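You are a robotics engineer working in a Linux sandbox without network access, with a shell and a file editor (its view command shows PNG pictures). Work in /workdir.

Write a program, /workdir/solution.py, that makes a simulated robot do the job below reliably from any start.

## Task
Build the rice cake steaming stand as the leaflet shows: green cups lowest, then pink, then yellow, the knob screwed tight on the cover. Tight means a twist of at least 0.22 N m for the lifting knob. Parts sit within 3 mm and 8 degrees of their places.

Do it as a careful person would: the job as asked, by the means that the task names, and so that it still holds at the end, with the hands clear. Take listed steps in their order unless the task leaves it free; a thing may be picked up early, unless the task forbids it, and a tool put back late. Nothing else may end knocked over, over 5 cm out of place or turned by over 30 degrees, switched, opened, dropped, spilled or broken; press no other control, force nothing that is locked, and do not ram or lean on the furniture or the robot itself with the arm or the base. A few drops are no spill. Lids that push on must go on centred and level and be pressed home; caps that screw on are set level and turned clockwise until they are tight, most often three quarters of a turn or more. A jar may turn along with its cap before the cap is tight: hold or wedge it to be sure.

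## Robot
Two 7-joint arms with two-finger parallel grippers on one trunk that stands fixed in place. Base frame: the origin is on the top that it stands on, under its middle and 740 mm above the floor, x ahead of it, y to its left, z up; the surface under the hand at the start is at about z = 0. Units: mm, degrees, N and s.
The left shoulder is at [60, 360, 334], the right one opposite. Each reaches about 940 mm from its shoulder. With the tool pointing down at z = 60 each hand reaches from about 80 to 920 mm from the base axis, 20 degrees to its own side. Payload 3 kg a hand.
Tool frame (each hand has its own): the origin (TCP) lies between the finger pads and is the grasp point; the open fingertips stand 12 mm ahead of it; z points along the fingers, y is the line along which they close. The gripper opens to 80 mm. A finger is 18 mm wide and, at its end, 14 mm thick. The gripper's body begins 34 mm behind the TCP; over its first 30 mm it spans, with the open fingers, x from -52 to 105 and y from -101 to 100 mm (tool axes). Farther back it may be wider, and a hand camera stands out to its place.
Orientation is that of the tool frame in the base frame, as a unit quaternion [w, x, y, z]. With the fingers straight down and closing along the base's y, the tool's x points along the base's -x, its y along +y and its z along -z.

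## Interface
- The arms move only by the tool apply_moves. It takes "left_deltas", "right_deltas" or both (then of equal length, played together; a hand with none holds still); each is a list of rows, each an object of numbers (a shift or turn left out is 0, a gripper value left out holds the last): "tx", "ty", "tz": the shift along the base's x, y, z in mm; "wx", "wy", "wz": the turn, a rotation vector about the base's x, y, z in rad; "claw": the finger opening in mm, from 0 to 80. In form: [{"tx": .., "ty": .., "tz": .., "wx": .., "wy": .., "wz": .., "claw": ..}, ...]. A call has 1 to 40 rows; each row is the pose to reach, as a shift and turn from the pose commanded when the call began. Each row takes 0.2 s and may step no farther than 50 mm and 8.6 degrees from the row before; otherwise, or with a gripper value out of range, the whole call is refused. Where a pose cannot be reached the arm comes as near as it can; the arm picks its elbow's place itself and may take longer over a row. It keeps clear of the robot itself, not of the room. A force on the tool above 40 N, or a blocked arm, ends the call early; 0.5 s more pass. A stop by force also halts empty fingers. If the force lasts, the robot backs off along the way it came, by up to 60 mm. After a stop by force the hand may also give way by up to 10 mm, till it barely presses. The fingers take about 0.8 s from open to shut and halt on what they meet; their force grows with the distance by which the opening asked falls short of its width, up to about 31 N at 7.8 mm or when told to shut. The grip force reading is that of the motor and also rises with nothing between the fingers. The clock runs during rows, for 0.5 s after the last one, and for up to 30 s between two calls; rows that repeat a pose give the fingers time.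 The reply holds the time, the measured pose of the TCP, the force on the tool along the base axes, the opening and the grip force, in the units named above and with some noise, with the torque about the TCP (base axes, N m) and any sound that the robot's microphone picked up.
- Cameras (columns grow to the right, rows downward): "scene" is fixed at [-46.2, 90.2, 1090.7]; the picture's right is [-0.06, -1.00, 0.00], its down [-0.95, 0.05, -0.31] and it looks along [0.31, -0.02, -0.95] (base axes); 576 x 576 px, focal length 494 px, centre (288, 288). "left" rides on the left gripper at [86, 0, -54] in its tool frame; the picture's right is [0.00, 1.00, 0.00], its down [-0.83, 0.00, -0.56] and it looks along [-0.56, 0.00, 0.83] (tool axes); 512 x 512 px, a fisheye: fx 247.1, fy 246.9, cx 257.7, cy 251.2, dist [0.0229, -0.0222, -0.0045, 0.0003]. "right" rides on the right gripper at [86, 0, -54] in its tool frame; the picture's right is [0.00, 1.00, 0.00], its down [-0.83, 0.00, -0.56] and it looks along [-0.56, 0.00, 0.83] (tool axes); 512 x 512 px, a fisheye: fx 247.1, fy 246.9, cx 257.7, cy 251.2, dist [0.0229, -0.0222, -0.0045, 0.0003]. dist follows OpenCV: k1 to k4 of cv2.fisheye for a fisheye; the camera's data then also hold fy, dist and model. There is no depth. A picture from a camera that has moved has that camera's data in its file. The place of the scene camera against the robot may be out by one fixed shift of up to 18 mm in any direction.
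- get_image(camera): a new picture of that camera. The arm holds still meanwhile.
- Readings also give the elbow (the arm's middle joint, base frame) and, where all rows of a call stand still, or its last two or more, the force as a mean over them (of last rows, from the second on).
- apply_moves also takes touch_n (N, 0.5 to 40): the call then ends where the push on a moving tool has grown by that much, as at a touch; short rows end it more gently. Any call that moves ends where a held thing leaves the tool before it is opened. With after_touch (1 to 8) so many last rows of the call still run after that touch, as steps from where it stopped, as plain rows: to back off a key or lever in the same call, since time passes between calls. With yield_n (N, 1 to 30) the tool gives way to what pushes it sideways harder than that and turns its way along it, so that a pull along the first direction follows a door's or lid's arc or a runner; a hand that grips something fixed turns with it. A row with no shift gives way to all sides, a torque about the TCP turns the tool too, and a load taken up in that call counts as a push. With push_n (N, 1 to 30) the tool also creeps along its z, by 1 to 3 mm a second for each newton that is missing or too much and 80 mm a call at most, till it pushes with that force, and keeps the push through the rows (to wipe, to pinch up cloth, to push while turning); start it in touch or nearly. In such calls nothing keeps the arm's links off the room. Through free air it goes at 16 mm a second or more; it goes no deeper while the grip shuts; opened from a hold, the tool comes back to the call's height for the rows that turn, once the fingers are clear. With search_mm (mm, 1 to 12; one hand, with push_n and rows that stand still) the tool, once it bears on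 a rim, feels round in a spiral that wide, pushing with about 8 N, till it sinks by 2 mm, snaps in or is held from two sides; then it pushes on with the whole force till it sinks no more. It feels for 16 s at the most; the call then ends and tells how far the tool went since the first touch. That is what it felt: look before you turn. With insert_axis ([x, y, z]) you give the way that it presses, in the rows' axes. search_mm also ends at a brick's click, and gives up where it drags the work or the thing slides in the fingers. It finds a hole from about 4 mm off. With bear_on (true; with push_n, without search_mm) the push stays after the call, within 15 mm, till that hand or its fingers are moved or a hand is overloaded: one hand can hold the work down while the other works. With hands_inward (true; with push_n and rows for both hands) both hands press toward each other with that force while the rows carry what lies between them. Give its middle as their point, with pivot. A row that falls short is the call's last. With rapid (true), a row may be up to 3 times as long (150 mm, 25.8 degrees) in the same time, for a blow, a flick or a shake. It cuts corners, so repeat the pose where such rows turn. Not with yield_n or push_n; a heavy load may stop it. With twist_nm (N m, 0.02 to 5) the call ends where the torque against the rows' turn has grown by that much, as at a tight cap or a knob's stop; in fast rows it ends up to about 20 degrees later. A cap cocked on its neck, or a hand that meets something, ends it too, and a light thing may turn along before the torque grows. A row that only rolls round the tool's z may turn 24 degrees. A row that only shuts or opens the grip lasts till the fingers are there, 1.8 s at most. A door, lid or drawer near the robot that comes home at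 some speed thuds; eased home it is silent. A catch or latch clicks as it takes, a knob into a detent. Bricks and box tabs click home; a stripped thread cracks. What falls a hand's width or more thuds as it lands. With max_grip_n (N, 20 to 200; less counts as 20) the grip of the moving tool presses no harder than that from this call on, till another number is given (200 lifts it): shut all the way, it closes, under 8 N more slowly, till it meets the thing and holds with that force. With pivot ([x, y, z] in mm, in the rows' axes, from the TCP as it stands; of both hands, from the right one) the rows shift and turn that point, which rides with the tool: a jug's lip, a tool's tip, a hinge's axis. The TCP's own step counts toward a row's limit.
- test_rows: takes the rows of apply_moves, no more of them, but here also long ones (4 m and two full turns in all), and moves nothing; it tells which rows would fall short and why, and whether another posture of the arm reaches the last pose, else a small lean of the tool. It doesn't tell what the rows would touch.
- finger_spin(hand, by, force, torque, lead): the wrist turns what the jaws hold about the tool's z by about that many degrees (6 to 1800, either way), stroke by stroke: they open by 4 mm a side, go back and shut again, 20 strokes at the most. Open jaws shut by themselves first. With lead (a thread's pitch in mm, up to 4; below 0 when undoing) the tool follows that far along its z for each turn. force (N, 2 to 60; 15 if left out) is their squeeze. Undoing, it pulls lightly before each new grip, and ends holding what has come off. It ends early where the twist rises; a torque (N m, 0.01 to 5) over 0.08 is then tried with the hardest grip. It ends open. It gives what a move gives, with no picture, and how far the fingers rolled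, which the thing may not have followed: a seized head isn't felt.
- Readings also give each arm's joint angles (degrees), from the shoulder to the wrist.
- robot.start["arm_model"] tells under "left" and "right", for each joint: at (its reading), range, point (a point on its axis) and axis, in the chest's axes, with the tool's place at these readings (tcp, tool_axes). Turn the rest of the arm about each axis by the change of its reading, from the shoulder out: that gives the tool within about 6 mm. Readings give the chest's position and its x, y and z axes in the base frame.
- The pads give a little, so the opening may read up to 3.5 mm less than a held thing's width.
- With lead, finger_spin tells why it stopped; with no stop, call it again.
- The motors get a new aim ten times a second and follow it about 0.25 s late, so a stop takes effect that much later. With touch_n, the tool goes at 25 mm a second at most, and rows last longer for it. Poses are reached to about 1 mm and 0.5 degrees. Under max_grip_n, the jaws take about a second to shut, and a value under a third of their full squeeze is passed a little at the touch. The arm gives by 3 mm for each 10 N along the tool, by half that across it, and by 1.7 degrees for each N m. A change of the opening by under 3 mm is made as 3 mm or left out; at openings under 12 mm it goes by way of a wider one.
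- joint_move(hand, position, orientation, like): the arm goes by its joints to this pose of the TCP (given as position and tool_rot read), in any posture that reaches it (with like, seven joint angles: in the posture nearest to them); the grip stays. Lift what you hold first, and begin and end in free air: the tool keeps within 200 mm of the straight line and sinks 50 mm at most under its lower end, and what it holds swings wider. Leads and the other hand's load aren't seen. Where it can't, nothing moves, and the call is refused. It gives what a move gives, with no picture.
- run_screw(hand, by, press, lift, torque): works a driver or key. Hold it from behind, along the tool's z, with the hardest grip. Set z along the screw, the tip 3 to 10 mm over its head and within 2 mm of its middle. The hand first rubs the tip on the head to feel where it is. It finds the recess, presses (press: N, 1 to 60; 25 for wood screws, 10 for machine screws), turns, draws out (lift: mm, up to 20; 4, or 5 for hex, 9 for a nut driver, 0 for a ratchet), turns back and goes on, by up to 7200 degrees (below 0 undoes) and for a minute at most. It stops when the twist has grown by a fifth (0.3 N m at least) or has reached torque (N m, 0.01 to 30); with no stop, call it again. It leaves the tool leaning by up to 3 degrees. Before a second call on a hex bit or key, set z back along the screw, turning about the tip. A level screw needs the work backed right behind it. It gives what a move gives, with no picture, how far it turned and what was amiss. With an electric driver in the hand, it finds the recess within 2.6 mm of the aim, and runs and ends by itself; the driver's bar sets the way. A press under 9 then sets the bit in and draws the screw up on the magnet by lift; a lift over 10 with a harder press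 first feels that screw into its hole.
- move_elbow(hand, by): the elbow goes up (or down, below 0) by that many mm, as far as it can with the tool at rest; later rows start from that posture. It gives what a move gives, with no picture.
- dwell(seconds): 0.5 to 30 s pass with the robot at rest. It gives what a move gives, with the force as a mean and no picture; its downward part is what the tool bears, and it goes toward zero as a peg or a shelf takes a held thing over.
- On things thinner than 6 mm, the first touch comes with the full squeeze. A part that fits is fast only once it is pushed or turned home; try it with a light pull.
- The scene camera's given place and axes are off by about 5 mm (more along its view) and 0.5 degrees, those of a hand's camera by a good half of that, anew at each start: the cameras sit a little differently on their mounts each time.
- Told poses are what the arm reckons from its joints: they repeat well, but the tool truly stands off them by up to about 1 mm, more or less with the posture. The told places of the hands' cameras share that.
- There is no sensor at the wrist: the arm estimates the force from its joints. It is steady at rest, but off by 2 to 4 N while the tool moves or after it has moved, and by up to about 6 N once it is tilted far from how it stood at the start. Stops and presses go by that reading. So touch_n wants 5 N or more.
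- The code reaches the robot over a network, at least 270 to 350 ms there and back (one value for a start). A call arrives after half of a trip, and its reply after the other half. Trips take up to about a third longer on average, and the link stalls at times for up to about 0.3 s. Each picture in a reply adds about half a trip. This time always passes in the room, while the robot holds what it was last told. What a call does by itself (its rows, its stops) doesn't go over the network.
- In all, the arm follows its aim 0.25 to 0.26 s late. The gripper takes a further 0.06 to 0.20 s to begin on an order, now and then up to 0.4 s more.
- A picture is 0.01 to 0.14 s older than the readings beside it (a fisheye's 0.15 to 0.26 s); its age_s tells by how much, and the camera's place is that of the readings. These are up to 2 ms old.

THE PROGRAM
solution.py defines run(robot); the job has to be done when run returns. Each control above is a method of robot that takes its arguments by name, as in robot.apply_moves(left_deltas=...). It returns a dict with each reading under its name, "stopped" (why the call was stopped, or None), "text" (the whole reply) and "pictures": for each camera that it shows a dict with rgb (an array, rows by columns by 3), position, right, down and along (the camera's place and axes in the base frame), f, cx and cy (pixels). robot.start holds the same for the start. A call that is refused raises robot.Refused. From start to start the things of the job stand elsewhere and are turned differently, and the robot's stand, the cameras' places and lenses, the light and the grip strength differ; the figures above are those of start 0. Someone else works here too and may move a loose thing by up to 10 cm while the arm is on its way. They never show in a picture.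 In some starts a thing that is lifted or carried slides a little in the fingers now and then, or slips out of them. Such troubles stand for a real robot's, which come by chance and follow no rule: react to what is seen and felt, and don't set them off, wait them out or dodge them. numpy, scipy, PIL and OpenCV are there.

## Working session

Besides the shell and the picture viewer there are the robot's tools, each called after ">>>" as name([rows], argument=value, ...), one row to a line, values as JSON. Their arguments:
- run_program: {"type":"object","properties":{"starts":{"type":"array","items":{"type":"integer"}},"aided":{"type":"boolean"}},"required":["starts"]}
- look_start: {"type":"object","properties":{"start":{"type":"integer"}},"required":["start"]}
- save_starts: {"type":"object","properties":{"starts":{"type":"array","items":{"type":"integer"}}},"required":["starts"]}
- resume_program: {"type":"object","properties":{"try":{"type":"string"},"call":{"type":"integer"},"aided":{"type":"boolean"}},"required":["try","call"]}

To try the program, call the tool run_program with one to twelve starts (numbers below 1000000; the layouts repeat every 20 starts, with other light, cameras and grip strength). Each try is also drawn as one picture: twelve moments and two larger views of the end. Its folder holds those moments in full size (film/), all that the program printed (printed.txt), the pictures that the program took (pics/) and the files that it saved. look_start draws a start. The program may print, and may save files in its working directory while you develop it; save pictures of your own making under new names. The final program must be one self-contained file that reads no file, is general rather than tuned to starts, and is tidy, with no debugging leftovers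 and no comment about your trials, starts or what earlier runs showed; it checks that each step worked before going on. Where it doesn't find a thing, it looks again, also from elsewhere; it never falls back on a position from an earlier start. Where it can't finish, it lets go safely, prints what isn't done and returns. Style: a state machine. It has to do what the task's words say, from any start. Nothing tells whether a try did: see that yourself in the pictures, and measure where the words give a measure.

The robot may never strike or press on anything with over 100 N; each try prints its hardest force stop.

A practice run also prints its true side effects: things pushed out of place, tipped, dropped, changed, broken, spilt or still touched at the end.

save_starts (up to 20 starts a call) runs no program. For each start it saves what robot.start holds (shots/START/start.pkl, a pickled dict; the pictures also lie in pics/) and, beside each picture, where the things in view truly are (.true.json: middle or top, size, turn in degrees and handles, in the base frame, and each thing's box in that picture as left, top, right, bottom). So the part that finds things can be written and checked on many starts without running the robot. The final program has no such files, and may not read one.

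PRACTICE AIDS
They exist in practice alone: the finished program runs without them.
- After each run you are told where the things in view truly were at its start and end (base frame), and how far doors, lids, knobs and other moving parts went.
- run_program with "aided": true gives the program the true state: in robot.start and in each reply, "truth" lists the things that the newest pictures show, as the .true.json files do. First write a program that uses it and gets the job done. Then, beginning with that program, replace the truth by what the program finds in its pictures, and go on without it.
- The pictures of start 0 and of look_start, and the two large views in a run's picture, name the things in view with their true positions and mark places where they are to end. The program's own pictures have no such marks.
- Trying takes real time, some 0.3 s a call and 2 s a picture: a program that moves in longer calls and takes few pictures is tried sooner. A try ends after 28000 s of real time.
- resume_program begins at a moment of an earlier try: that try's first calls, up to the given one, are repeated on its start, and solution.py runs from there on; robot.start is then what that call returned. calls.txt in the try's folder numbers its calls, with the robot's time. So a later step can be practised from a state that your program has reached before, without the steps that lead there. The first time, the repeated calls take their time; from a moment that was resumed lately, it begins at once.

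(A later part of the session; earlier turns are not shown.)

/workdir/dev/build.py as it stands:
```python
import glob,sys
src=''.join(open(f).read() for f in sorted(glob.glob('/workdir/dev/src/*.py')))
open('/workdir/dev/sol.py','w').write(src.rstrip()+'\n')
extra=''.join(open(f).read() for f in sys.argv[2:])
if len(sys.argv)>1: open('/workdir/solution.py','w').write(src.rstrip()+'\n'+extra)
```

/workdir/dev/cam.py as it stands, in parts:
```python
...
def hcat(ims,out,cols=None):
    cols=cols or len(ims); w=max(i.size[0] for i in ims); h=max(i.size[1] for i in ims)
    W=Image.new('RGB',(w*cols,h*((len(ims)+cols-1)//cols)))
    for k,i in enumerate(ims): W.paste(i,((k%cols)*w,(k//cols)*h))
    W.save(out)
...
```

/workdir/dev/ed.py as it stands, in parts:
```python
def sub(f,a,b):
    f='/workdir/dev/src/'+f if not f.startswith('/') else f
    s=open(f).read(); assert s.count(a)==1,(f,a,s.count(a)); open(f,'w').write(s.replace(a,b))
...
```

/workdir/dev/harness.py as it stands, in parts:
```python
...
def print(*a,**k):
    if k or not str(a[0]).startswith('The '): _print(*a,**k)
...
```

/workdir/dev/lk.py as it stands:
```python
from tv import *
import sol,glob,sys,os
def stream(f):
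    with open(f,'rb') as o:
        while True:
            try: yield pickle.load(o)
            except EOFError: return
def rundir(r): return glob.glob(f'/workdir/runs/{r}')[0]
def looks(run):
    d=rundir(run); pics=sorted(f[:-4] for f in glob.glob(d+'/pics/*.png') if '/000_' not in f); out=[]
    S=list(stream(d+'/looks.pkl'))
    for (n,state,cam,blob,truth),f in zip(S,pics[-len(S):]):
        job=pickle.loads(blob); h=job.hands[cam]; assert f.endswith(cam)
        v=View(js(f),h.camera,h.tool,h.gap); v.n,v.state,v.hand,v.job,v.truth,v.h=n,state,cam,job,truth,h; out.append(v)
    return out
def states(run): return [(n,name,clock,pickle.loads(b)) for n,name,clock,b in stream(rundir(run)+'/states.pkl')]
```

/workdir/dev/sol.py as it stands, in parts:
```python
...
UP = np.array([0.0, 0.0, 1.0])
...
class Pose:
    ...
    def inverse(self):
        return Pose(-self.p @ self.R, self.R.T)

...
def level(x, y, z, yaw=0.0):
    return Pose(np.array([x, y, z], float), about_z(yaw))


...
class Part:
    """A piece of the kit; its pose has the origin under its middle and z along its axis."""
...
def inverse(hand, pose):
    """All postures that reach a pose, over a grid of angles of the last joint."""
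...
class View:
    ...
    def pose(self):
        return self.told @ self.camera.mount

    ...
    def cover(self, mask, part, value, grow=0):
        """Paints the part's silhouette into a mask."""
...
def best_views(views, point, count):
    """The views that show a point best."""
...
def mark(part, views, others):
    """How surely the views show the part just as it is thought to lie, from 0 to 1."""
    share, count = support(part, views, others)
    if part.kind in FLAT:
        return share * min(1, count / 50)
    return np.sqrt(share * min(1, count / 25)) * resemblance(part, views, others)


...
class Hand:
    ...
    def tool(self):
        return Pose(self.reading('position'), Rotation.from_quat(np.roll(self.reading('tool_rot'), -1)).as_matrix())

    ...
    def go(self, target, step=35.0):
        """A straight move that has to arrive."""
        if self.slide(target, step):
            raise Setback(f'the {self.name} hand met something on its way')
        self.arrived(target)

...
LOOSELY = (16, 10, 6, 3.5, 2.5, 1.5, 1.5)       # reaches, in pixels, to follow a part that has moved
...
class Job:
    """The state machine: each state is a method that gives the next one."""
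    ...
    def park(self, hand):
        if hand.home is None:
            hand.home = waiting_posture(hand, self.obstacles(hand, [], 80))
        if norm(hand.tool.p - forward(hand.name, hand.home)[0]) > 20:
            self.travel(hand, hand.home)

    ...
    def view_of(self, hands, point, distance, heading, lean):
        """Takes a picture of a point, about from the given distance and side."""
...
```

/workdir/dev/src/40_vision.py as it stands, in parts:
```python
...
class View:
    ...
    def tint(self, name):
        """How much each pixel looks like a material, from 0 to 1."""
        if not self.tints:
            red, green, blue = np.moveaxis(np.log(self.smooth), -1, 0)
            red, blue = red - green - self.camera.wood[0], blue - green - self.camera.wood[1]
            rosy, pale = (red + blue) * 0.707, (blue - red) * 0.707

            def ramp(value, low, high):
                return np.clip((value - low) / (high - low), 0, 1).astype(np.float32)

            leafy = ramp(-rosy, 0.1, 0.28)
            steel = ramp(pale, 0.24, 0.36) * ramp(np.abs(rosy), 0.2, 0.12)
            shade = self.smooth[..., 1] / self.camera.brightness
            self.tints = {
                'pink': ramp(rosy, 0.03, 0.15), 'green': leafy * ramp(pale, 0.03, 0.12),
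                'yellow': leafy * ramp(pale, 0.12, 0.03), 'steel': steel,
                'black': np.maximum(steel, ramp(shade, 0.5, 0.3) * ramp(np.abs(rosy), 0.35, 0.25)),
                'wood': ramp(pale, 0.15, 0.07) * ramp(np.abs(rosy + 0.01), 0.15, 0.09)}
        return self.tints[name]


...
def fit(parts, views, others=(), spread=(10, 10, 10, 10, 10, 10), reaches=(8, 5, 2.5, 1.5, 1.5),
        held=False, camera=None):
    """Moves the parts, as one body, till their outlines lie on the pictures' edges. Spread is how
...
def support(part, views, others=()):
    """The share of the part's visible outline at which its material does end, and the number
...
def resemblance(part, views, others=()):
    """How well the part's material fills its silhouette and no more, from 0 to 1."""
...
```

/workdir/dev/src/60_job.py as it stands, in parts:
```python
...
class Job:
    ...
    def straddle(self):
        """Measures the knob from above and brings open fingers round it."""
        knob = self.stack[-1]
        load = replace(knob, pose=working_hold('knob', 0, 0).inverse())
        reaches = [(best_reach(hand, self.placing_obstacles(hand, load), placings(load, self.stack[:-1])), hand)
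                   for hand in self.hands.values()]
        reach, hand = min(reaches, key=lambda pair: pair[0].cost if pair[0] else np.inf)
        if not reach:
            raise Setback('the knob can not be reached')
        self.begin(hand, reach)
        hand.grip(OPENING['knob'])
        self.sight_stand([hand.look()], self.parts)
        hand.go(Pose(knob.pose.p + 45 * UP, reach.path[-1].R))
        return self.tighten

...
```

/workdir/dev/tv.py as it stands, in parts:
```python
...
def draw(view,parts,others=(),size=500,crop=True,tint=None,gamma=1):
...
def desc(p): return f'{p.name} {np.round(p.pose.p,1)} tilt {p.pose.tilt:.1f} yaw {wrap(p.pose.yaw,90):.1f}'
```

```bash
cd /workdir/dev; cat ed.py; python3 - <<'E'
from ed import *
sub('src/40_vision.py',"""'black': np.maximum(steel, ramp(shade, 0.5, 0.3) * ramp(np.abs(rosy), 0.35, 0.25)),""",
"""'black': np.maximum(steel * ramp(shade, 1.25, 0.95), ramp(shade, 0.5, 0.3) * ramp(np.abs(rosy), 0.35, 0.25)),""")
E
python3 build.py; cat > /tmp/k1.py <<'E'
import sys; sys.path.insert(0,'/workdir/dev')
from lk import *
L=looks('018_start19')
for v in L: print(v.n,v.state,v.hand,len(v.job.stack))
v=[v for v in L if v.state=='release'][0]; job=v.job
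place=job.reach.aim; print(place.p)
part=Part('knob',place); fit([part],[v],job.parts,(2,2,5,4,4,5),LOOSELY[2:]); print(desc(part),mark(part,[v],job.parts),support(part,[v],job.parts),resemblance(part,[v],job.parts))
hcat([draw(v,[part],job.parts),draw(v,[part],job.parts,tint='black'),draw(v,[part],job.parts,crop=False)],'/tmp/a.png',3)
E
python3 /tmp/k1.py
```

```text
def sub(f,a,b):
    f='/workdir/dev/src/'+f if not f.startswith('/') else f
    s=open(f).read(); assert s.count(a)==1,(f,a,s.count(a)); open(f,'w').write(s.replace(a,b))
def between(f,a,b,new):
    f='/workdir/dev/src/'+f
    s=open(f).read(); i=s.index(a); j=s.index(b,i) if b else len(s); open(f,'w').write(s[:i]+new+s[j:])
411 inspect right 17
414 inspect right 17
417 approach right 17
423 carry right 17
432 release right 17
436 survey right 17
438 survey right 17
442 survey left 17
444 survey left 17
447 survey left 17
450 survey left 17
454 survey right 17
456 survey right 17
461 inspect left 17
464 inspect left 17
467 survey left 17
469 survey left 17
472 survey right 17
474 survey right 17
477 inspect right 17
480 inspect right 17
483 survey right 17
485 survey right 17
489 survey left 17
492 survey left 17
494 survey left 17
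497 survey left 17
500 survey right 17
502 survey right 17
504 survey right 17
506 survey right 17
509 survey left 17
511 survey left 17
513 survey left 17
516 survey left 17
521 survey right 17
523 survey right 17
526 survey right 17
528 survey right 17
533 survey left 17
535 survey left 17
537 survey left 17
540 survey left 17
545 survey right 17
547 survey right 17
[305.71869915 -49.67380779 195.5       ]
knob [305.4 -49.8 196.9] tilt 1.6 yaw 0.0 0.20707744994880348 (np.float32(0.051430937), 54) 0.9131047160845445Traceback (most recent call last):
  File "<stdin>", line 2, in <module>
  File "/workdir/dev/ed.py", line 3, in sub
    s=open(f).read(); assert s.count(a)==1,(f,a,s.count(a)); open(f,'w').write(s.replace(a,b))
      ~~~~^^^
FileNotFoundError: [Errno 2] No such file or directory: '/workdir/dev/src/src/40_vision.py'
```

```bash
cd /workdir/dev; python3 - <<'E'
from ed import *
sub('40_vision.py',"""'black': np.maximum(steel, ramp(shade, 0.5, 0.3) * ramp(np.abs(rosy), 0.35, 0.25)),""",
"""'black': np.maximum(steel * ramp(shade, 1.25, 0.95), ramp(shade, 0.5, 0.3) * ramp(np.abs(rosy), 0.35, 0.25)),""")
E
python3 build.py; sed -i '/^for v in L: print/d' /tmp/k1.py; python3 /tmp/k1.py
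```

```text
[305.71869915 -49.67380779 195.5       ]
knob [304.  -49.3 198. ] tilt 0.4 yaw -0.0 0.8034103565742501 (np.float32(0.77337056), 55) 0.9135737203473422
```

View /tmp/a.png

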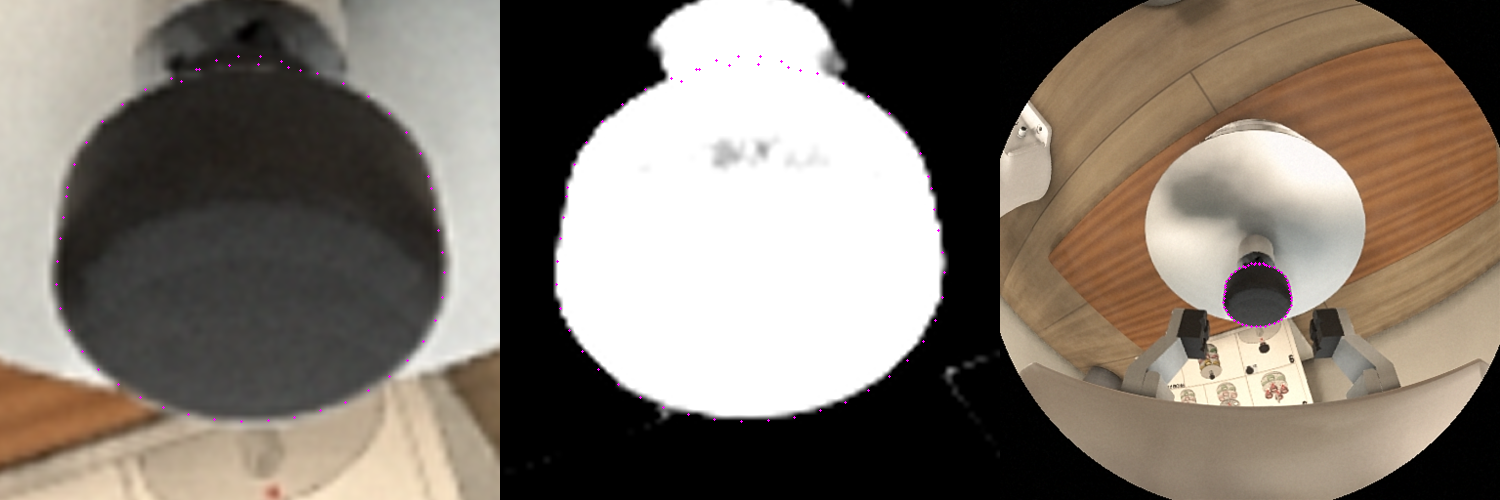

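```bash
cd /workdir/dev; python3 - <<'E'
from ed import *
sub('60_job.py',"""        knob = self.stack[-1]
        load = replace(knob""","""        cover, knob = self.stack[-2:]
        knob.pose = level(*cover.pose.p[:2], knob.pose.p[2])
        load = replace(knob""")
E
python3 build.py x harness.py; cat resume.txt; cat lg
```

```text
013_start19 choose
#!/bin/bash
# lg run from to
sed -E 's/np.float64\(([^)]*)\)/\1/g; s/, /,/g' /workdir/runs/$1/log.txt | sed -n "${2:-1},${3:-\$}p" | cut -c1-${W:-210}
```

>>> resume_program(try="013_start19", call=402)

```text
start 19: the program ran to its end; ended at 961 s after 124 calls; force stops 0; side effects: none; picture: runs/019_start19/film.png
truly, at the start (base frame, mm): steaming tier middle [255.0, 378.0, 35.0], turned -122.0 degrees; green cake cup middle [433.0, -127.0, 29.0], turned -173.0 degrees; green cake cup middle [231.0, -178.0, 29.0], turned -15.0 degrees; green cake cup middle [497.0, -356.0, 29.0], turned 75.0 degrees; green cake cup middle [285.0, -419.0, 29.0], turned -90.0 degrees; steaming tier middle [507.0, 328.0, 36.0], turned -152.0 degrees; pink cake cup middle [400.0, -191.0, 29.0], turned 173.0 degrees; pink cake cup middle [200.0, -467.0, 16.0], turned 179.0 degrees; pink cake cup middle [425.0, -493.0, 15.0], turned 146.0 degrees; pink cake cup middle [361.0, -270.0, 29.0], turned 129.0 degrees; steaming tier middle [205.0, 158.0, 35.0], turned -108.0 degrees; yellow cake cup middle [248.0, -351.0, 29.0], turned -131.0 degrees; yellow cake cup middle [455.0, -419.0, 29.0], turned -90.0 degrees; yellow cake cup middle [357.0, -413.0, 29.0], turned 58.0 degrees; yellow cake cup middle [432.0, -324.0, 29.0], turned 17.0 degrees; drip cover middle [514.0, 101.0, 25.0], turned 89.0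 degrees
truly, at the end (base frame, mm): steaming tier middle [305.0, -50.0, 146.0], turned -90.0 degrees; green cake cup middle [340.0, -81.0, 42.0], turned -146.0 degrees; green cake cup middle [274.0, -85.0, 42.0], turned 44.0 degrees; green cake cup middle [268.0, -19.0, 42.0], turned -35.0 degrees; green cake cup middle [336.0, -15.0, 42.0], turned -23.0 degrees; steaming tier middle [305.0, -50.0, 102.0], turned -178.0 degrees; pink cake cup middle [273.0, -84.0, 86.0], turned 73.0 degrees; pink cake cup middle [338.0, -14.0, 86.0], turned -45.0 degrees; pink cake cup middle [339.0, -81.0, 86.0], turned 86.0 degrees; steaming tier middle [305.0, -50.0, 58.0], turned -176.0 degrees; yellow cake cup middle [338.0, -84.0, 130.0], turned 125.0 degrees; yellow cake cup middle [271.0, -84.0, 130.0], turned -78.0 degrees; drip cover middle [305.0, -50.0, 179.0], turned 92.0 degrees; lifting knob middle [368.0, -59.0, 184.0], turned -130.0 degrees
Setback: the part does not sit in its place.
Setback: no knob is in sight.
Setback: no knob is in sight.
Setback: no knob is in sight.
Setback: no knob is in sight.
Setback: no knob is in sight.
Setback: no knob is in sight.
Setback: no knob is in sight.
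Setback: no knob is in sight.
Setback: no knob is in sight.
Not done: knob
calls 530 clock 960.7 real 242 cpu 19 step 17
```

```bash
cd /workdir/dev; W=260 ./lg 019_start19 1 50; echo; W=260 ./lg 018_start19 1 48 | tail -22
```

```text
--- choose @406 step 17
--- inspect @406 step 17
407 730s joint l [-9,-18,1,142,-2,55,19] -> [490.5,423.9,308.8] [-8,-18,1,142,-2,55,19] g 43.6 F [-0.1,-0.9,0.9] T 0.1
408 732s joint l [-70,-31,-4,145,-2,67,2] -> [158.2,727.4,364.1] [-71,-31,-4,144,-2,67,2] g 43.6 F [2.1,-0.5,0.5] T 0.14
409 735s joint r [-22,-6,10,137,6,51,29] -> [524.6,-453.0,259.3] [-23,-6,10,137,6,51,29] g 55.6 F [0.0,-1.3,0.0] T -0.03
410 738s joint r [25,19,11,129,7,35,62] -> [478.3,-36.6,113.7] [25,19,11,130,7,35,62] g 55.6 F [2.1,-1.7,-0.8] T -0.08
411 look right
412 740s joint r [23,21,10,98,-3,65,17] -> [603.1,-23.7,279.7] [22,21,11,98,-4,66,17] g 55.6 F [0.3,-0.8,-1.8] T -0.22
413 742s joint r [27,21,11,125,-8,43,-4] -> [478.0,-32.7,114.0] [26,21,12,126,-9,42,-3] g 55.6 F [1.4,-2.0,0.1] T 0.09
414 look right
    knob [474.7,-36.1,14.0] t0.0 y-0.1
--- choose @414 step 17
--- approach @414 step 17
415 745s apply r {'claw': 48.0} -> [478.1,-33.3,113.9] [26,21,12,125,-9,43,-3] g 47.6 F [1.0,-0.6,0.8] T 0.01
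416 746s joint r [26,20,11,132,-8,28,4] -> [475.4,-36.5,95.2] [26,20,11,132,-8,28,4] g 47.6 F [-0.4,-2.3,1.3] T -0.04
417 look right
    mark[approach] 0.76 knob [475.7,-35.0,14.0] t0.0 y-0.1
    knob [475.7,-35.0,14.0] t0.0 y-0.1
--- grasp @417 step 17
418 750s apply r {'tx': 0.35,'ty': 1.46,'tz': -60.19} -> [475.4,-34.7,34.4] [28,29,9,130,-11,21,6] g 47.6 F [0.3,-2.0,1.2] T 0.03
419 751s apply r {'claw': 0.0} -> [475.3,-34.7,34.5] [28,29,9,130,-11,21,6] g 32.2 F [0.2,-1.8,1.3] T -0.07
420 753s apply r {'tx': -0.63,'ty': -1.37,'tz': 60.5,'wz': -0.01} -> [473.7,-36.2,95.5] [26,20,11,132,-9,28,4] g 32.2 F [-0.5,-2.0,-0.4] T -0.04
--- carry @420 step 17
421 754s joint r [24,22,11,125,-7,33,2] -> [522.5,-44.5,113.4] [24,22,10,125,-7,33,2] g 32.2 F [-1.1,-0.7,0.0] T -0.01
422 756s joint r [38,-3,11,137,1,45,8] -> [375.9,9.6,234.8] [31,-3,19,138,1,45,8] g 32.2 F [1.4,0.0,-1.4] T -0.18
423 look right
    load knob [4.2,0.2,17.2] t177.1 y-36.5 rod base [305.6,-49.4,14.0] t0.0 y2.4 top cover [305.6,-49.6,167.8] t0.1 y0.5
--- screw @423 step 17
424 758s apply r {'tx': -67.75,'ty': -56.8,'tz': -3.92,'wx': 0.04,'wy': -0.04,'wz': 0.04} -> [308.2,-47.3,230.2] [34,-19,19,156,9,40,2] g 32.2 F [0.1,-2.1,-0.2] T -0.07
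425 763s apply r {'wz': 2.92} -> [308.9,-46.8,230.5] [57,-15,-6,151,-1,47,-158] g 32.2 F [0.4,-0.8,0.5] T -0.15
426 764s apply r {'tx': -6.29,'ty': -4.12,'tz': -5.62} -> [301.9,-51.8,224.6] [57,-16,-6,153,-1,46,-158] g 32.2 F [0.3,-2.2,-0.6] T -0.12
427 765s apply r {'tx': 0.71,'ty': 0.88,'tz': -6.72} -> [302.8,-50.8,218.7] [57,-15,-6,153,0,45,-158] g 32.2 F [0.3,-2.7,1.7] T -0.19
428 767s apply r {'tx': -0.19,'ty': -0.12,'tz': -8.82} -> [303.0,-50.6,218.4] [57,-15,-6,153,0,45,-159] g 32.2 F [0.5,-2.4,1.9] T -0.04 stopped in row 4 (right hand): the force on the tool changed by as much as was asked; the commanded pose now lies on the row
429 776s apply r {'wz': -4.19} -> [309.0,-50.7,218.2] [20,-19,33,155,11,41,74] g 32.2 F [-0.4,-0.4,4.5] T -0.26
--- release @429 step 17
430 777s apply r {'claw': 48.0} -> [309.1,-50.7,218.1] [20,-19,33,155,11,41,74] g 48.2 F [-1.3,-0.3,-0.2] T -0.23
431 778s apply r {'tx': -0.1,'tz': 25.1} -> [309.0,-50.9,241.2] [21,-22,32,153,12,45,72] g 48.2 F [-0.3,-1.2,-1.1] T -0.23
432 look right
    mark[find_placed] 0.07 knob [305.0,-49.7,192.7] t0.7 y0.0
!!! setback the part does not sit in its place
    cover [305.6,-49.6,167.8] t0.1 y0.5
--- recover @432 step 17
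433 780s apply r {'claw': 62.2} -> [309.1,-51.0,240.8] [21,-22,32,153,12,45,73] g 62.2 F [-1.0,-0.8,-1.3] T -0.21
--- survey @433 step 17
434 782s joint r [14,-22,5,146,0,59,29] -> [440.8,-231.0,299.5] [14,-22,6,146,0,58,29] g 62.2 F [-0.6,-2.0,0.3] T -0.08
435 784s joint r [7,-22,-22,138,-12,72,-14] -> [440.3,-484.2,329.7] [6,-21,-20,138,-11,72,-15] g 62.2 F [0.7,-1.0,-0.8] T -0.27
436 look right
437 787s joint r [6,-19,12,137,8,71,17] -> [442.2,-215.3,329.5] [6,-19,12,137,8,71,17] g 62.2 F [1.6,-2.4,-0.2] T -0.12
438 look right
439 789s joint r [-34,-25,12,141,7,69,5] -> [431.2,-492.4,347.7] [-32,-25,11,141,7,69,6] g 62.2 F [0.9,-1.8,-0.9] T -0.18

    load knob [0.3,-0.2,19.8] t178.4 y-43.9 rod base [305.7,-49.7,14.0] t0.0 y2.9 top cover [305.8,-49.9,167.8] t0.1 y0.3
--- screw @423 step 17
424 758s apply r {'tx': -70.05,'ty': -59.02,'tz': -2.53,'wx': -0.02,'wy': 0.02,'wz': 0.04} -> [306.5,-49.7,231.9] [36,-17,16,153,7,46,4] g 32.2 F [1.1,-1.1,0.2] T -0.04
425 763s apply r {'wz': 2.94} -> [306.8,-49.8,232.1] [59,-18,-7,155,-4,42,-156] g 32.2 F [0.1,-0.4,0.6] T -0.12
426 764s apply r {'tx': -1.76,'ty': -0.5,'tz': -4.83} -> [305.2,-50.3,227.3] [59,-18,-8,156,-4,41,-157] g 32.2 F [-0.1,-2.2,-0.5] T -0.12
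427 765s apply r {'tx': -0.16,'tz': -7.03,'wz': -0.01} -> [305.4,-49.9,220.4] [59,-17,-8,156,-4,40,-156] g 32.2 F [0.1,-3.0,0.7] T -0.1
428 767s apply r {'tx': -0.36,'ty': -0.4,'tz': -8.13} -> [304.7,-50.5,217.0] [59,-17,-8,156,-4,39,-156] g 32.3 F [-0.6,-2.2,1.8] T -0.05 stopped in row 6 (right hand): the force on the tool changed by as much as was asked; the commanded pose now lies on the ro
429 776s apply r {'wz': -4.19} -> [306.3,-50.3,216.5] [26,-17,26,154,13,42,70] g 32.3 F [-3.0,-4.6,2.8] T -0.14
--- release @429 step 17
430 777s apply r {'claw': 48.0} -> [306.3,-50.3,216.5] [26,-17,26,154,13,42,70] g 48.2 F [-1.0,-0.8,-1.2] T -0.15
431 778s apply r {'tz': 25.0} -> [306.5,-49.4,240.2] [26,-20,25,153,14,46,70] g 48.2 F [2.2,-2.6,0.5] T -0.17
432 look right
    mark[find_placed] 0.21 knob [305.4,-49.8,196.9] t1.6 y0.0
!!! setback the part does not sit in its place
    cover [305.8,-49.9,167.8] t0.1 y0.3
--- recover @432 step 17
433 780s apply r {'claw': 62.2} -> [306.5,-49.5,240.1] [26,-20,25,153,14,47,70] g 62.3 F [2.3,-2.5,0.5] T -0.16
--- survey @433 step 17
434 782s joint r [6,-20,11,146,4,59,25] -> [441.5,-235.1,286.3] [7,-20,10,146,4,59,25] g 62.3 F [-0.4,-2.0,1.1] T -0.23
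435 784s joint r [-14,-20,-3,139,-5,71,-20] -> [440.1,-484.2,329.8] [-13,-20,-3,139,-5,71,-20] g 62.3 F [1.6,-1.1,-1.4] T -0.04
436 look right
437 787s joint r [-5,-20,22,137,11,72,14] -> [441.9,-215.0,329.4] [-3,-20,21,137,11,72,14] g 62.3 F [1.6,-2.2,-0.1] T -0.05
```

```bash
cd /workdir/dev; cat > /tmp/k2.py <<'E'
import sys; sys.path.insert(0,'/workdir/dev')
from lk import *
ims=[]
for run in ('018_start19','019_start19'):
    L=looks(run)
    v=[v for v in L if v.state=='carry'][0]; job=v.job; h=v.h
    part=h.carried; print(desc(h.load))
    ims.append(draw(v,[part],size=400,gamma=.6))
    fit([part],[v],(),(5,1,5,1,8,8),LOOSELY,held=True); print(desc(replace(part,pose=v.tool.inverse()@part.pose)),mark(part,[v],()))
    ims+=[draw(v,[part],size=400,gamma=.6),draw(v,[part],tint='black',size=400),draw(v,[part],crop=False,size=400)]
hcat(ims,'/tmp/a.png',4)
E
python3 /tmp/k2.py
```

```text
knob [ 0.1 -0.  21. ] tilt 179.9 yaw -40.1
knob [ 4.5 -0.1 17.8] tilt 177.5 yaw -38.1 0.8472254490338086
knob [-0.1 -0.  20.5] tilt 179.9 yaw -40.4
knob [ 4.2  0.2 17.2] tilt 177.1 yaw -36.5 0.8446555795017048
```

View /tmp/a.png

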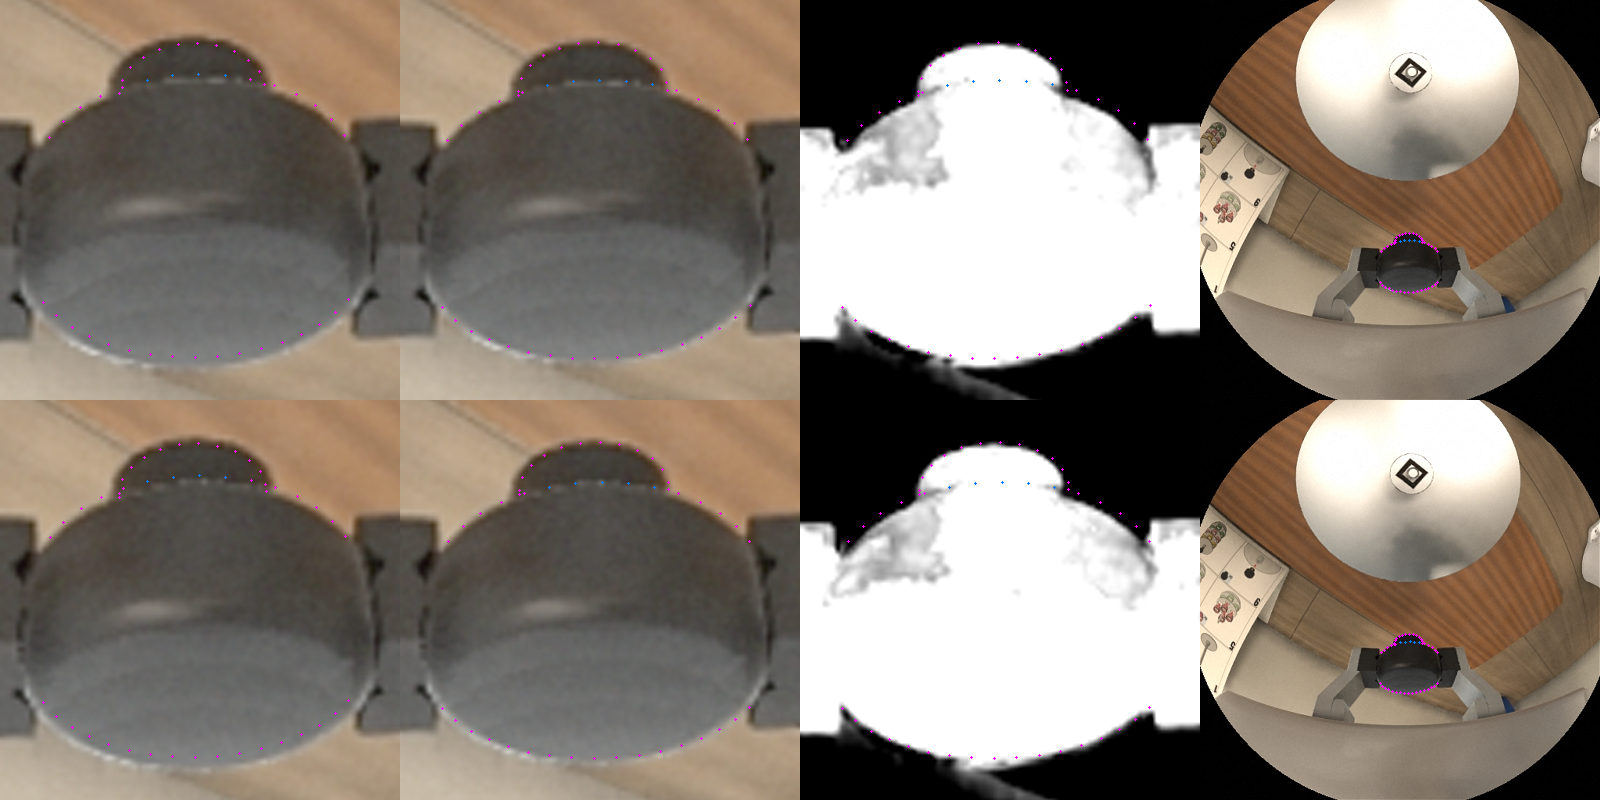

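```bash
cd /workdir/dev; cat > /tmp/k3.py <<'E'
import sys; sys.path.insert(0,'/workdir/dev')
from lk import *
ims=[]
for run in ('019_start19',):
    L=looks(run)
    for v in L[:3]:
        k=[p for p in L[2].job.loose if p.kind=='knob'][0]
        k.pose=level(475.7,-35,14)
        ims.append(draw(v,[k],size=520,gamma=.6))
    # knob lying on the cover
    kk=Part('knob',level(368,-59,171.5))
    V=best_views(L[5:],kk.middle,3)
    ims+=[draw(v,[kk],size=520,gamma=.6) for v in V]
hcat(ims,'/tmp/a.png',3)
E
python3 /tmp/k3.py
```

```text
(no output)
```

View /tmp/a.png

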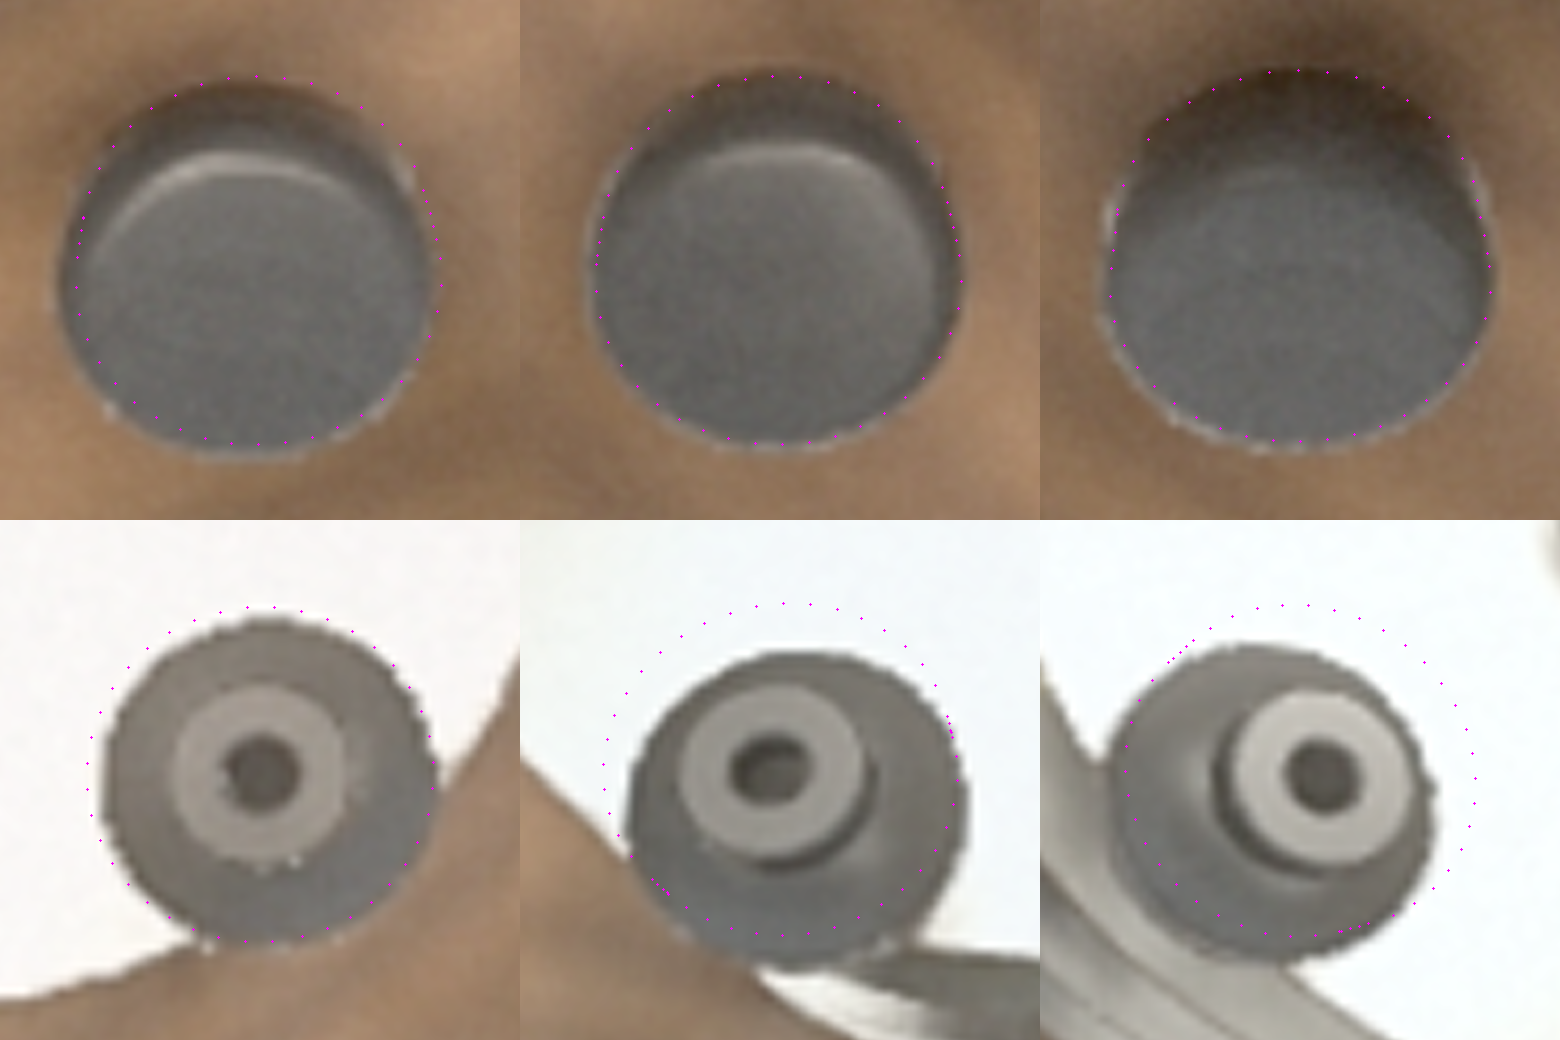

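```bash
cd /workdir/dev; cat > exp2.py <<'E'

_sl=Job.sight_load
Job.sight_load=lambda s,h,v: None if h.load.kind=='knob' else _sl(s,h,v)
def _side(self):
    k=self.stack[-1]
    for hd in (0,70): self.view_of([self.hand],k.pose.p+8*UP,125,hd,54)
_st=Job.straddle
def _straddle(self):
    _side(self); return _st(self)
Job.straddle=_straddle
_ti=Job.tighten
def _tighten(self):
    r=_ti(self)
    if r is None or self.strokes==3:
        self.hand.go(self.hand.tool+40*UP)
        if r is None: _side(self); self.park(self.hand); return None
        return self.straddle
    return r
Job.tighten=_tighten
E
python3 build.py x harness.py exp2.py
```

```text
(no output)
```

>>> resume_program(try="013_start19", call=402)

```text
start 19: the program ran to its end; ended at 890 s after 74 calls; force stops 0; side effects: none; picture: runs/020_start19/film.png
truly, at the start (base frame, mm): steaming tier middle [255.0, 378.0, 35.0], turned -122.0 degrees; green cake cup middle [433.0, -127.0, 29.0], turned -173.0 degrees; green cake cup middle [231.0, -178.0, 29.0], turned -15.0 degrees; green cake cup middle [497.0, -356.0, 29.0], turned 75.0 degrees; green cake cup middle [285.0, -419.0, 29.0], turned -90.0 degrees; steaming tier middle [507.0, 328.0, 36.0], turned -152.0 degrees; pink cake cup middle [400.0, -191.0, 29.0], turned 173.0 degrees; pink cake cup middle [200.0, -467.0, 16.0], turned 179.0 degrees; pink cake cup middle [425.0, -493.0, 15.0], turned 146.0 degrees; pink cake cup middle [361.0, -270.0, 29.0], turned 129.0 degrees; steaming tier middle [205.0, 158.0, 35.0], turned -108.0 degrees; yellow cake cup middle [248.0, -351.0, 29.0], turned -131.0 degrees; yellow cake cup middle [455.0, -419.0, 29.0], turned -90.0 degrees; yellow cake cup middle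 [357.0, -413.0, 29.0], turned 58.0 degrees; yellow cake cup middle [432.0, -324.0, 29.0], turned 17.0 degrees; drip cover middle [514.0, 101.0, 25.0], turned 89.0 degrees
truly, at the end (base frame, mm): steaming tier middle [306.0, -49.0, 146.0], turned -90.0 degrees; green cake cup middle [340.0, -82.0, 42.0], turned -146.0 degrees; green cake cup middle [274.0, -85.0, 42.0], turned 44.0 degrees; steaming tier middle [306.0, -50.0, 102.0], turned -178.0 degrees; pink cake cup middle [273.0, -83.0, 86.0], turned 72.0 degrees; pink cake cup middle [340.0, -14.0, 86.0], turned -46.0 degrees; pink cake cup middle [340.0, -81.0, 86.0], turned 86.0 degrees; steaming tier middle [306.0, -50.0, 58.0], turned -177.0 degrees; yellow cake cup middle [339.0, -83.0, 130.0], turned 125.0 degrees; yellow cake cup middle [340.0, -16.0, 130.0], turned 44.0 degrees; yellow cake cup middle [272.0, -14.0, 130.0], turned 95.0 degrees; yellow cake cup middle [272.0, -83.0, 130.0], turned -78.0 degrees; drip cover middle [306.0, -49.0, 179.0], turned 89.0 degrees; lifting knob middle [306.0, -50.0, 207.0], turned -68.0 degrees; steaming stand leaflet middle [645.0, -330.0, 133.0], turned -90.0 degrees
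Setback: the left hand fell short.
Traceback (most recent call last):
  File "solution.py", line 1846, in run
    try: job.run(state)
         ~~~~~~~^^^^^^^
  File "solution.py", line 1330, in run
    state = state()
  File "solution.py", line 1802, in g
    try: return f(self)
                ~^^^^^^
  File "solution.py", line 1523, in survey
    kind = self.due[0]
           ^^^^^^^^
  File "solution.py", line 1346, in due
    return LEAFLET[len(self.stack)]
           ~~~~~~~^^^^^^^^^^^^^^^^^
IndexError: list index out of range

calls 480 clock 889.4 real 327 cpu 6 step 18
```

```bash
cd /workdir/dev; W=330 ./lg 020_start19 24 100 | cut -c1-330
```

```text
421 755s joint r [24,22,10,125,-7,33,2] -> [523.0,-43.8,113.0] [24,22,10,125,-7,33,2] g 32.3 F [-0.7,-3.9,1.8] T -0.25
422 757s joint r [35,-3,15,137,1,45,8] -> [376.4,9.4,233.7] [31,-3,19,138,1,45,8] g 32.3 F [0.2,-2.9,-1.0] T -0.06
423 look right
    load knob [-0.0,-0.0,20.0] t179.9 y-40.2 rod base [305.5,-49.5,14.0] t0.0 y3.8 top cover [305.6,-49.8,167.8] t0.1 y0.2
--- screw @423 step 17
424 759s apply r {'tx': -70.86,'ty': -58.89,'tz': -0.21,'wz': 0.06} -> [305.6,-49.6,232.6] [37,-18,15,154,7,44,2] g 32.3 F [1.1,-0.6,0.8] T -0.07
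425 764s apply r {'wz': 2.92} -> [305.6,-49.3,233.5] [59,-18,-8,154,-4,44,-156] g 32.3 F [0.6,-2.1,-2.1] T 0.03
426 765s apply r {'tx': -0.11,'ty': -0.22,'tz': -6.01} -> [305.8,-49.8,227.9] [60,-17,-8,154,-4,42,-157] g 32.3 F [-0.2,-2.6,1.8] T 0.0
427 766s apply r {'tx': -0.31,'ty': 0.28,'tz': -7.41,'wy': 0.01,'wz': -0.01} -> [305.8,-49.6,220.6] [60,-16,-8,154,-3,42,-157] g 32.3 F [-0.5,-1.9,1.1] T -0.07
428 768s apply r {'tx': -0.31,'ty': 0.08,'tz': -8.11,'wy': -0.01} -> [304.9,-50.1,216.8] [60,-16,-8,155,-3,41,-157] g 32.2 F [-1.8,-3.8,2.0] T -0.11 stopped in row 6 (right hand): the force on the tool changed by as much as was asked; the commanded pose now lies on the row's line,as far along as t
429 777s apply r {'wz': -4.19} -> [306.0,-50.1,216.0] [25,-17,28,154,12,42,72] g 32.2 F [1.7,-4.6,5.6] T -0.16
--- release @429 step 17
430 778s apply r {'claw': 48.0} -> [306.0,-50.1,216.0] [25,-17,28,154,12,42,72] g 48.2 F [0.0,-1.2,0.1] T -0.17
431 779s apply r {'tz': 25.0} -> [305.4,-48.7,239.1] [26,-20,27,153,12,46,72] g 48.2 F [-2.3,-2.0,-1.4] T -0.2
432 look right
    mark[find_placed] 0.82 knob [304.0,-48.8,198.2] t0.8 y-0.0
    knob [304.0,-48.8,195.5] t0.0 y-0.0
--- choose @432 step 18
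433 782s joint r [21,-31,48,160,-31,39,105] -> [283.4,-43.5,251.0] [21,-32,49,160,-30,39,105] g 48.2 F [-2.5,-3.1,1.4] T 0.01
434 look right
435 785s joint r [26,-24,23,137,-2,60,65] -> [359.8,-28.4,369.8] [26,-24,24,137,-1,60,65] g 48.2 F [-2.7,-1.7,-1.7] T -0.03
436 788s joint r [23,-19,19,141,18,64,-3] -> [344.5,-58.8,304.3] [23,-19,19,142,18,64,-3] g 48.2 F [1.8,-1.7,0.9] T -0.08
437 791s joint r [19,-15,15,145,38,68,-71] -> [326.8,-70.6,264.5] [21,-15,13,145,38,68,-71] g 48.2 F [0.1,-1.3,0.5] T -0.03
438 793s joint r [16,-10,10,150,58,72,-139] -> [323.8,-72.7,245.7] [19,-10,8,150,57,72,-139] g 48.2 F [2.1,-0.9,1.0] T -0.17
439 look right
--- straddle @439 step 18
440 797s joint r [-27,-21,10,147,32,70,-72] -> [434.5,-394.7,290.5] [-25,-21,7,147,32,69,-72] g 48.2 F [1.0,-1.5,-0.3] T -0.13
441 799s joint r [-74,-32,12,144,7,67,-6] -> [250.0,-689.2,364.0] [-71,-32,9,145,6,67,-5] g 48.2 F [1.2,-1.6,0.5] T -0.02
442 802s joint l [-9,-12,-1,134,-1,58,15] -> [525.6,446.7,316.4] [-10,-12,0,134,-1,58,15] g 43.6 F [-0.6,0.9,0.5] T -0.08
443 805s joint l [52,8,2,124,0,48,28] -> [386.6,-90.3,234.2] [51,8,3,124,-1,48,28] g 43.6 F [1.1,0.0,1.2] T 0.11
444 806s apply l {'claw': 48.0} -> [386.9,-89.9,234.2] [51,8,3,124,-1,48,28] g 47.6 F [1.1,0.0,1.1] T 0.12
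445 look left
446 808s apply l {'tx': -80.45,'ty': 41.06,'tz': 6.34} -> [306.5,-48.7,240.9] [53,-5,6,139,0,46,33] g 47.6 F [0.3,-0.9,1.4] T 0.09
--- tighten @446 step 18
447 809s apply l {'wz': 0.74} -> [306.7,-48.5,240.4] [50,-5,9,139,1,45,74] g 47.6 F [1.6,-0.4,1.9] T 0.14
448 811s apply l {'tx': -0.25,'ty': -0.34,'tz': -23.86,'wx': 0.01} -> [306.5,-48.6,216.4] [50,-2,9,140,0,42,75] g 47.6 F [0.3,0.3,2.1] T 0.23
449 812s apply l {'claw': 0.0} -> [306.6,-49.1,216.6] [50,-2,9,140,0,42,75] g 32.4 F [-0.5,-1.2,1.9] T 0.28
450 821s apply l {'wx': 0.02,'wy': 0.02,'wz': -4.19} -> [305.3,-49.6,215.5] [49,-2,10,140,0,41,-164] g 32.2 F [-7.7,5.9,17.9] T 0.13
451 823s dwell l {'seconds': 1} -> [305.4,-49.7,215.5] [49,-2,10,140,0,41,-164] g 32.2 F [-7.5,5.8,17.5] T 0.13
452 825s apply l {'claw': 48.0} -> [305.4,-48.6,215.2] [49,-2,10,141,0,41,-164] g 48.2 F [0.1,-0.5,0.3] T 0.19
453 827s dwell l {'seconds': 1} -> [305.4,-48.6,215.3] [49,-2,10,141,0,41,-164] g 48.2 F [0.2,-0.4,0.3] T 0.15
--- tighten @453 step 18
454 830s apply l {'wx': -0.05,'wy': 0.02,'wz': 4.18} -> [306.8,-48.7,208.0] [42,-2,17,141,-1,39,76] g 48.2 F [-0.2,-0.4,0.6] T 0.03
455 831s apply l {'tx': -0.35,'ty': -0.14,'tz': 7.87,'wx': 0.01,'wy': 0.02} -> [305.4,-49.0,215.7] [42,-2,16,140,1,42,74] g 48.2 F [0.8,-0.5,0.0] T 0.0
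456 832s apply l {'claw': 0.0} -> [305.7,-49.5,215.7] [42,-2,17,140,1,42,74] g 32.3 F [1.6,-3.0,0.2] T 0.0
457 842s apply l {'wx': -0.02,'wz': -4.19} -> [306.9,-49.7,214.5] [43,-2,16,140,1,42,-166] g 32.3 F [2.1,3.8,17.3] T 0.07
458 844s dwell l {'seconds': 1} -> [306.9,-49.7,214.5] [43,-2,16,140,1,42,-166] g 32.3 F [2.0,3.7,17.4] T 0.09
459 846s apply l {'claw': 48.0} -> [306.9,-49.7,214.4] [43,-2,16,140,1,42,-166] g 48.2 F [0.9,0.4,0.3] T 0.04
460 848s dwell l {'seconds': 1} -> [306.9,-49.7,214.5] [43,-2,16,140,1,42,-166] g 48.2 F [0.9,0.4,0.1] T 0.05
--- tighten @460 step 18
461 850s apply l {'wx': 0.01,'wy': -0.01,'wz': 4.2} -> [305.3,-48.8,206.7] [38,-1,21,140,0,41,76] g 48.2 F [1.0,-1.8,0.2] T -0.01
462 852s apply l {'tx': 1.15,'ty': -0.04,'tz': 8.51} -> [307.0,-48.8,215.7] [38,-2,21,140,1,42,75] g 48.2 F [0.4,-0.1,0.3] T -0.03
463 853s apply l {'claw': 0.0} -> [306.7,-49.3,215.3] [38,-2,21,140,1,42,75] g 32.3 F [1.4,-1.6,1.3] T 0.04
464 863s apply l {'wx': 0.01,'wy': 0.02,'wz': -4.19} -> [306.3,-49.3,214.1] [39,-2,20,140,1,41,-165] g 32.2 F [-5.0,2.4,16.4] T 0.1
465 865s dwell l {'seconds': 1} -> [306.3,-49.3,214.0] [39,-2,20,140,1,41,-165] g 32.2 F [-5.0,2.2,16.5] T 0.09
466 866s apply l {'claw': 48.0} -> [306.2,-49.2,214.0] [39,-2,20,140,1,41,-165] g 48.2 F [0.4,-1.2,0.2] T 0.09
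467 868s dwell l {'seconds': 1} -> [306.2,-49.2,214.0] [39,-2,20,140,1,41,-165] g 48.2 F [0.4,-1.2,0.1] T 0.12
468 870s apply l {'tz': 40.0} -> [306.0,-48.8,246.6] [39,-6,20,139,3,47,-166] g 48.2 F [1.4,-0.8,0.3] T 0.04
--- recover @468 step 18
469 871s apply l {'claw': 62.2} -> [306.1,-48.8,246.4] [39,-6,20,138,3,47,-166] g 62.2 F [1.4,-0.7,0.5] T 0.02
--- survey @469 step 18
470 873s joint l [27,-9,26,134,5,55,-127] -> [349.2,-23.2,291.9] [28,-9,24,134,4,55,-127] g 62.2 F [0.5,-0.2,1.8] T -0.02
471 875s joint l [6,-17,19,138,4,63,-72] -> [450.0,178.8,311.4] [6,-17,18,138,4,63,-71] g 62.2 F [-0.3,-1.1,0.5] T 0.06
472 878s joint l [-16,-24,13,142,3,72,-16] -> [437.6,379.6,329.4] [-14,-24,12,142,2,72,-15] g 62.2 F [0.3,-1.8,1.2] T 0.07
473 look left
474 880s joint l [-1,-16,32,132,14,71,24] -> [418.1,108.1,329.7] [-1,-16,32,132,14,71,24] g 62.2 F [-0.6,0.1,0.1] T 0.21
475 look left
476 884s joint l [-70,-31,-4,145,-2,67,2] -> [158.0,726.9,364.2] [-71,-31,-4,144,-2,67,2] g 62.2 F [2.8,-0.4,0.1] T 0.04
477 887s joint r [-14,-23,34,138,19,72,22] -> [426.9,-182.4,329.5] [-12,-23,33,138,18,72,22] g 48.2 F [1.1,-2.6,0.0] T -0.2
478 look right
479 889s joint r [-14,-25,0,143,-2,72,-7] -> [419.1,-456.5,329.5] [-14,-25,-1,143,-2,72,-7] g 48.2 F [-0.5,-1.6,-1.1] T -0.27
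480 look right
    | base [306.8,-48.8,14.0] t0.0 y3.8 | tier [306.5,-48.3,36.2] t0.2 y2.4 | green cup [277.3,-84.1,27.1] t0.2 y-29.2 | green cup [340.5,-79.5,27.3] t0.3 y27.6 | green cup [271.1,-17.2,27.2] t0.3 y-20.6 | green cup [337.9,-14.3,27.4] t0.1 y-24.3 | tier [307.5,-48.5,80.8] t0.3 y1.7 | pink cup [275.4,-82.6,71.6] t0.3 y-10.7 | pin
```

```bash
cd /workdir/dev; cat > /tmp/k4.py <<'E'
import sys; sys.path.insert(0,'/workdir/dev')
from lk import *
ims=[]
L=looks('020_start19')
for v in L:
    if v.n in (434,439):
        k=Part('knob',level(305.3,-49.8,195.5)); c=v.job.stack[-2]
        ims+=[draw(v,[k],size=760,gamma=.6),draw(v,[k,c],size=760,crop=False)]
hcat(ims,'/tmp/a.png',2)
E
python3 /tmp/k4.py
```

```text
(no output)
```

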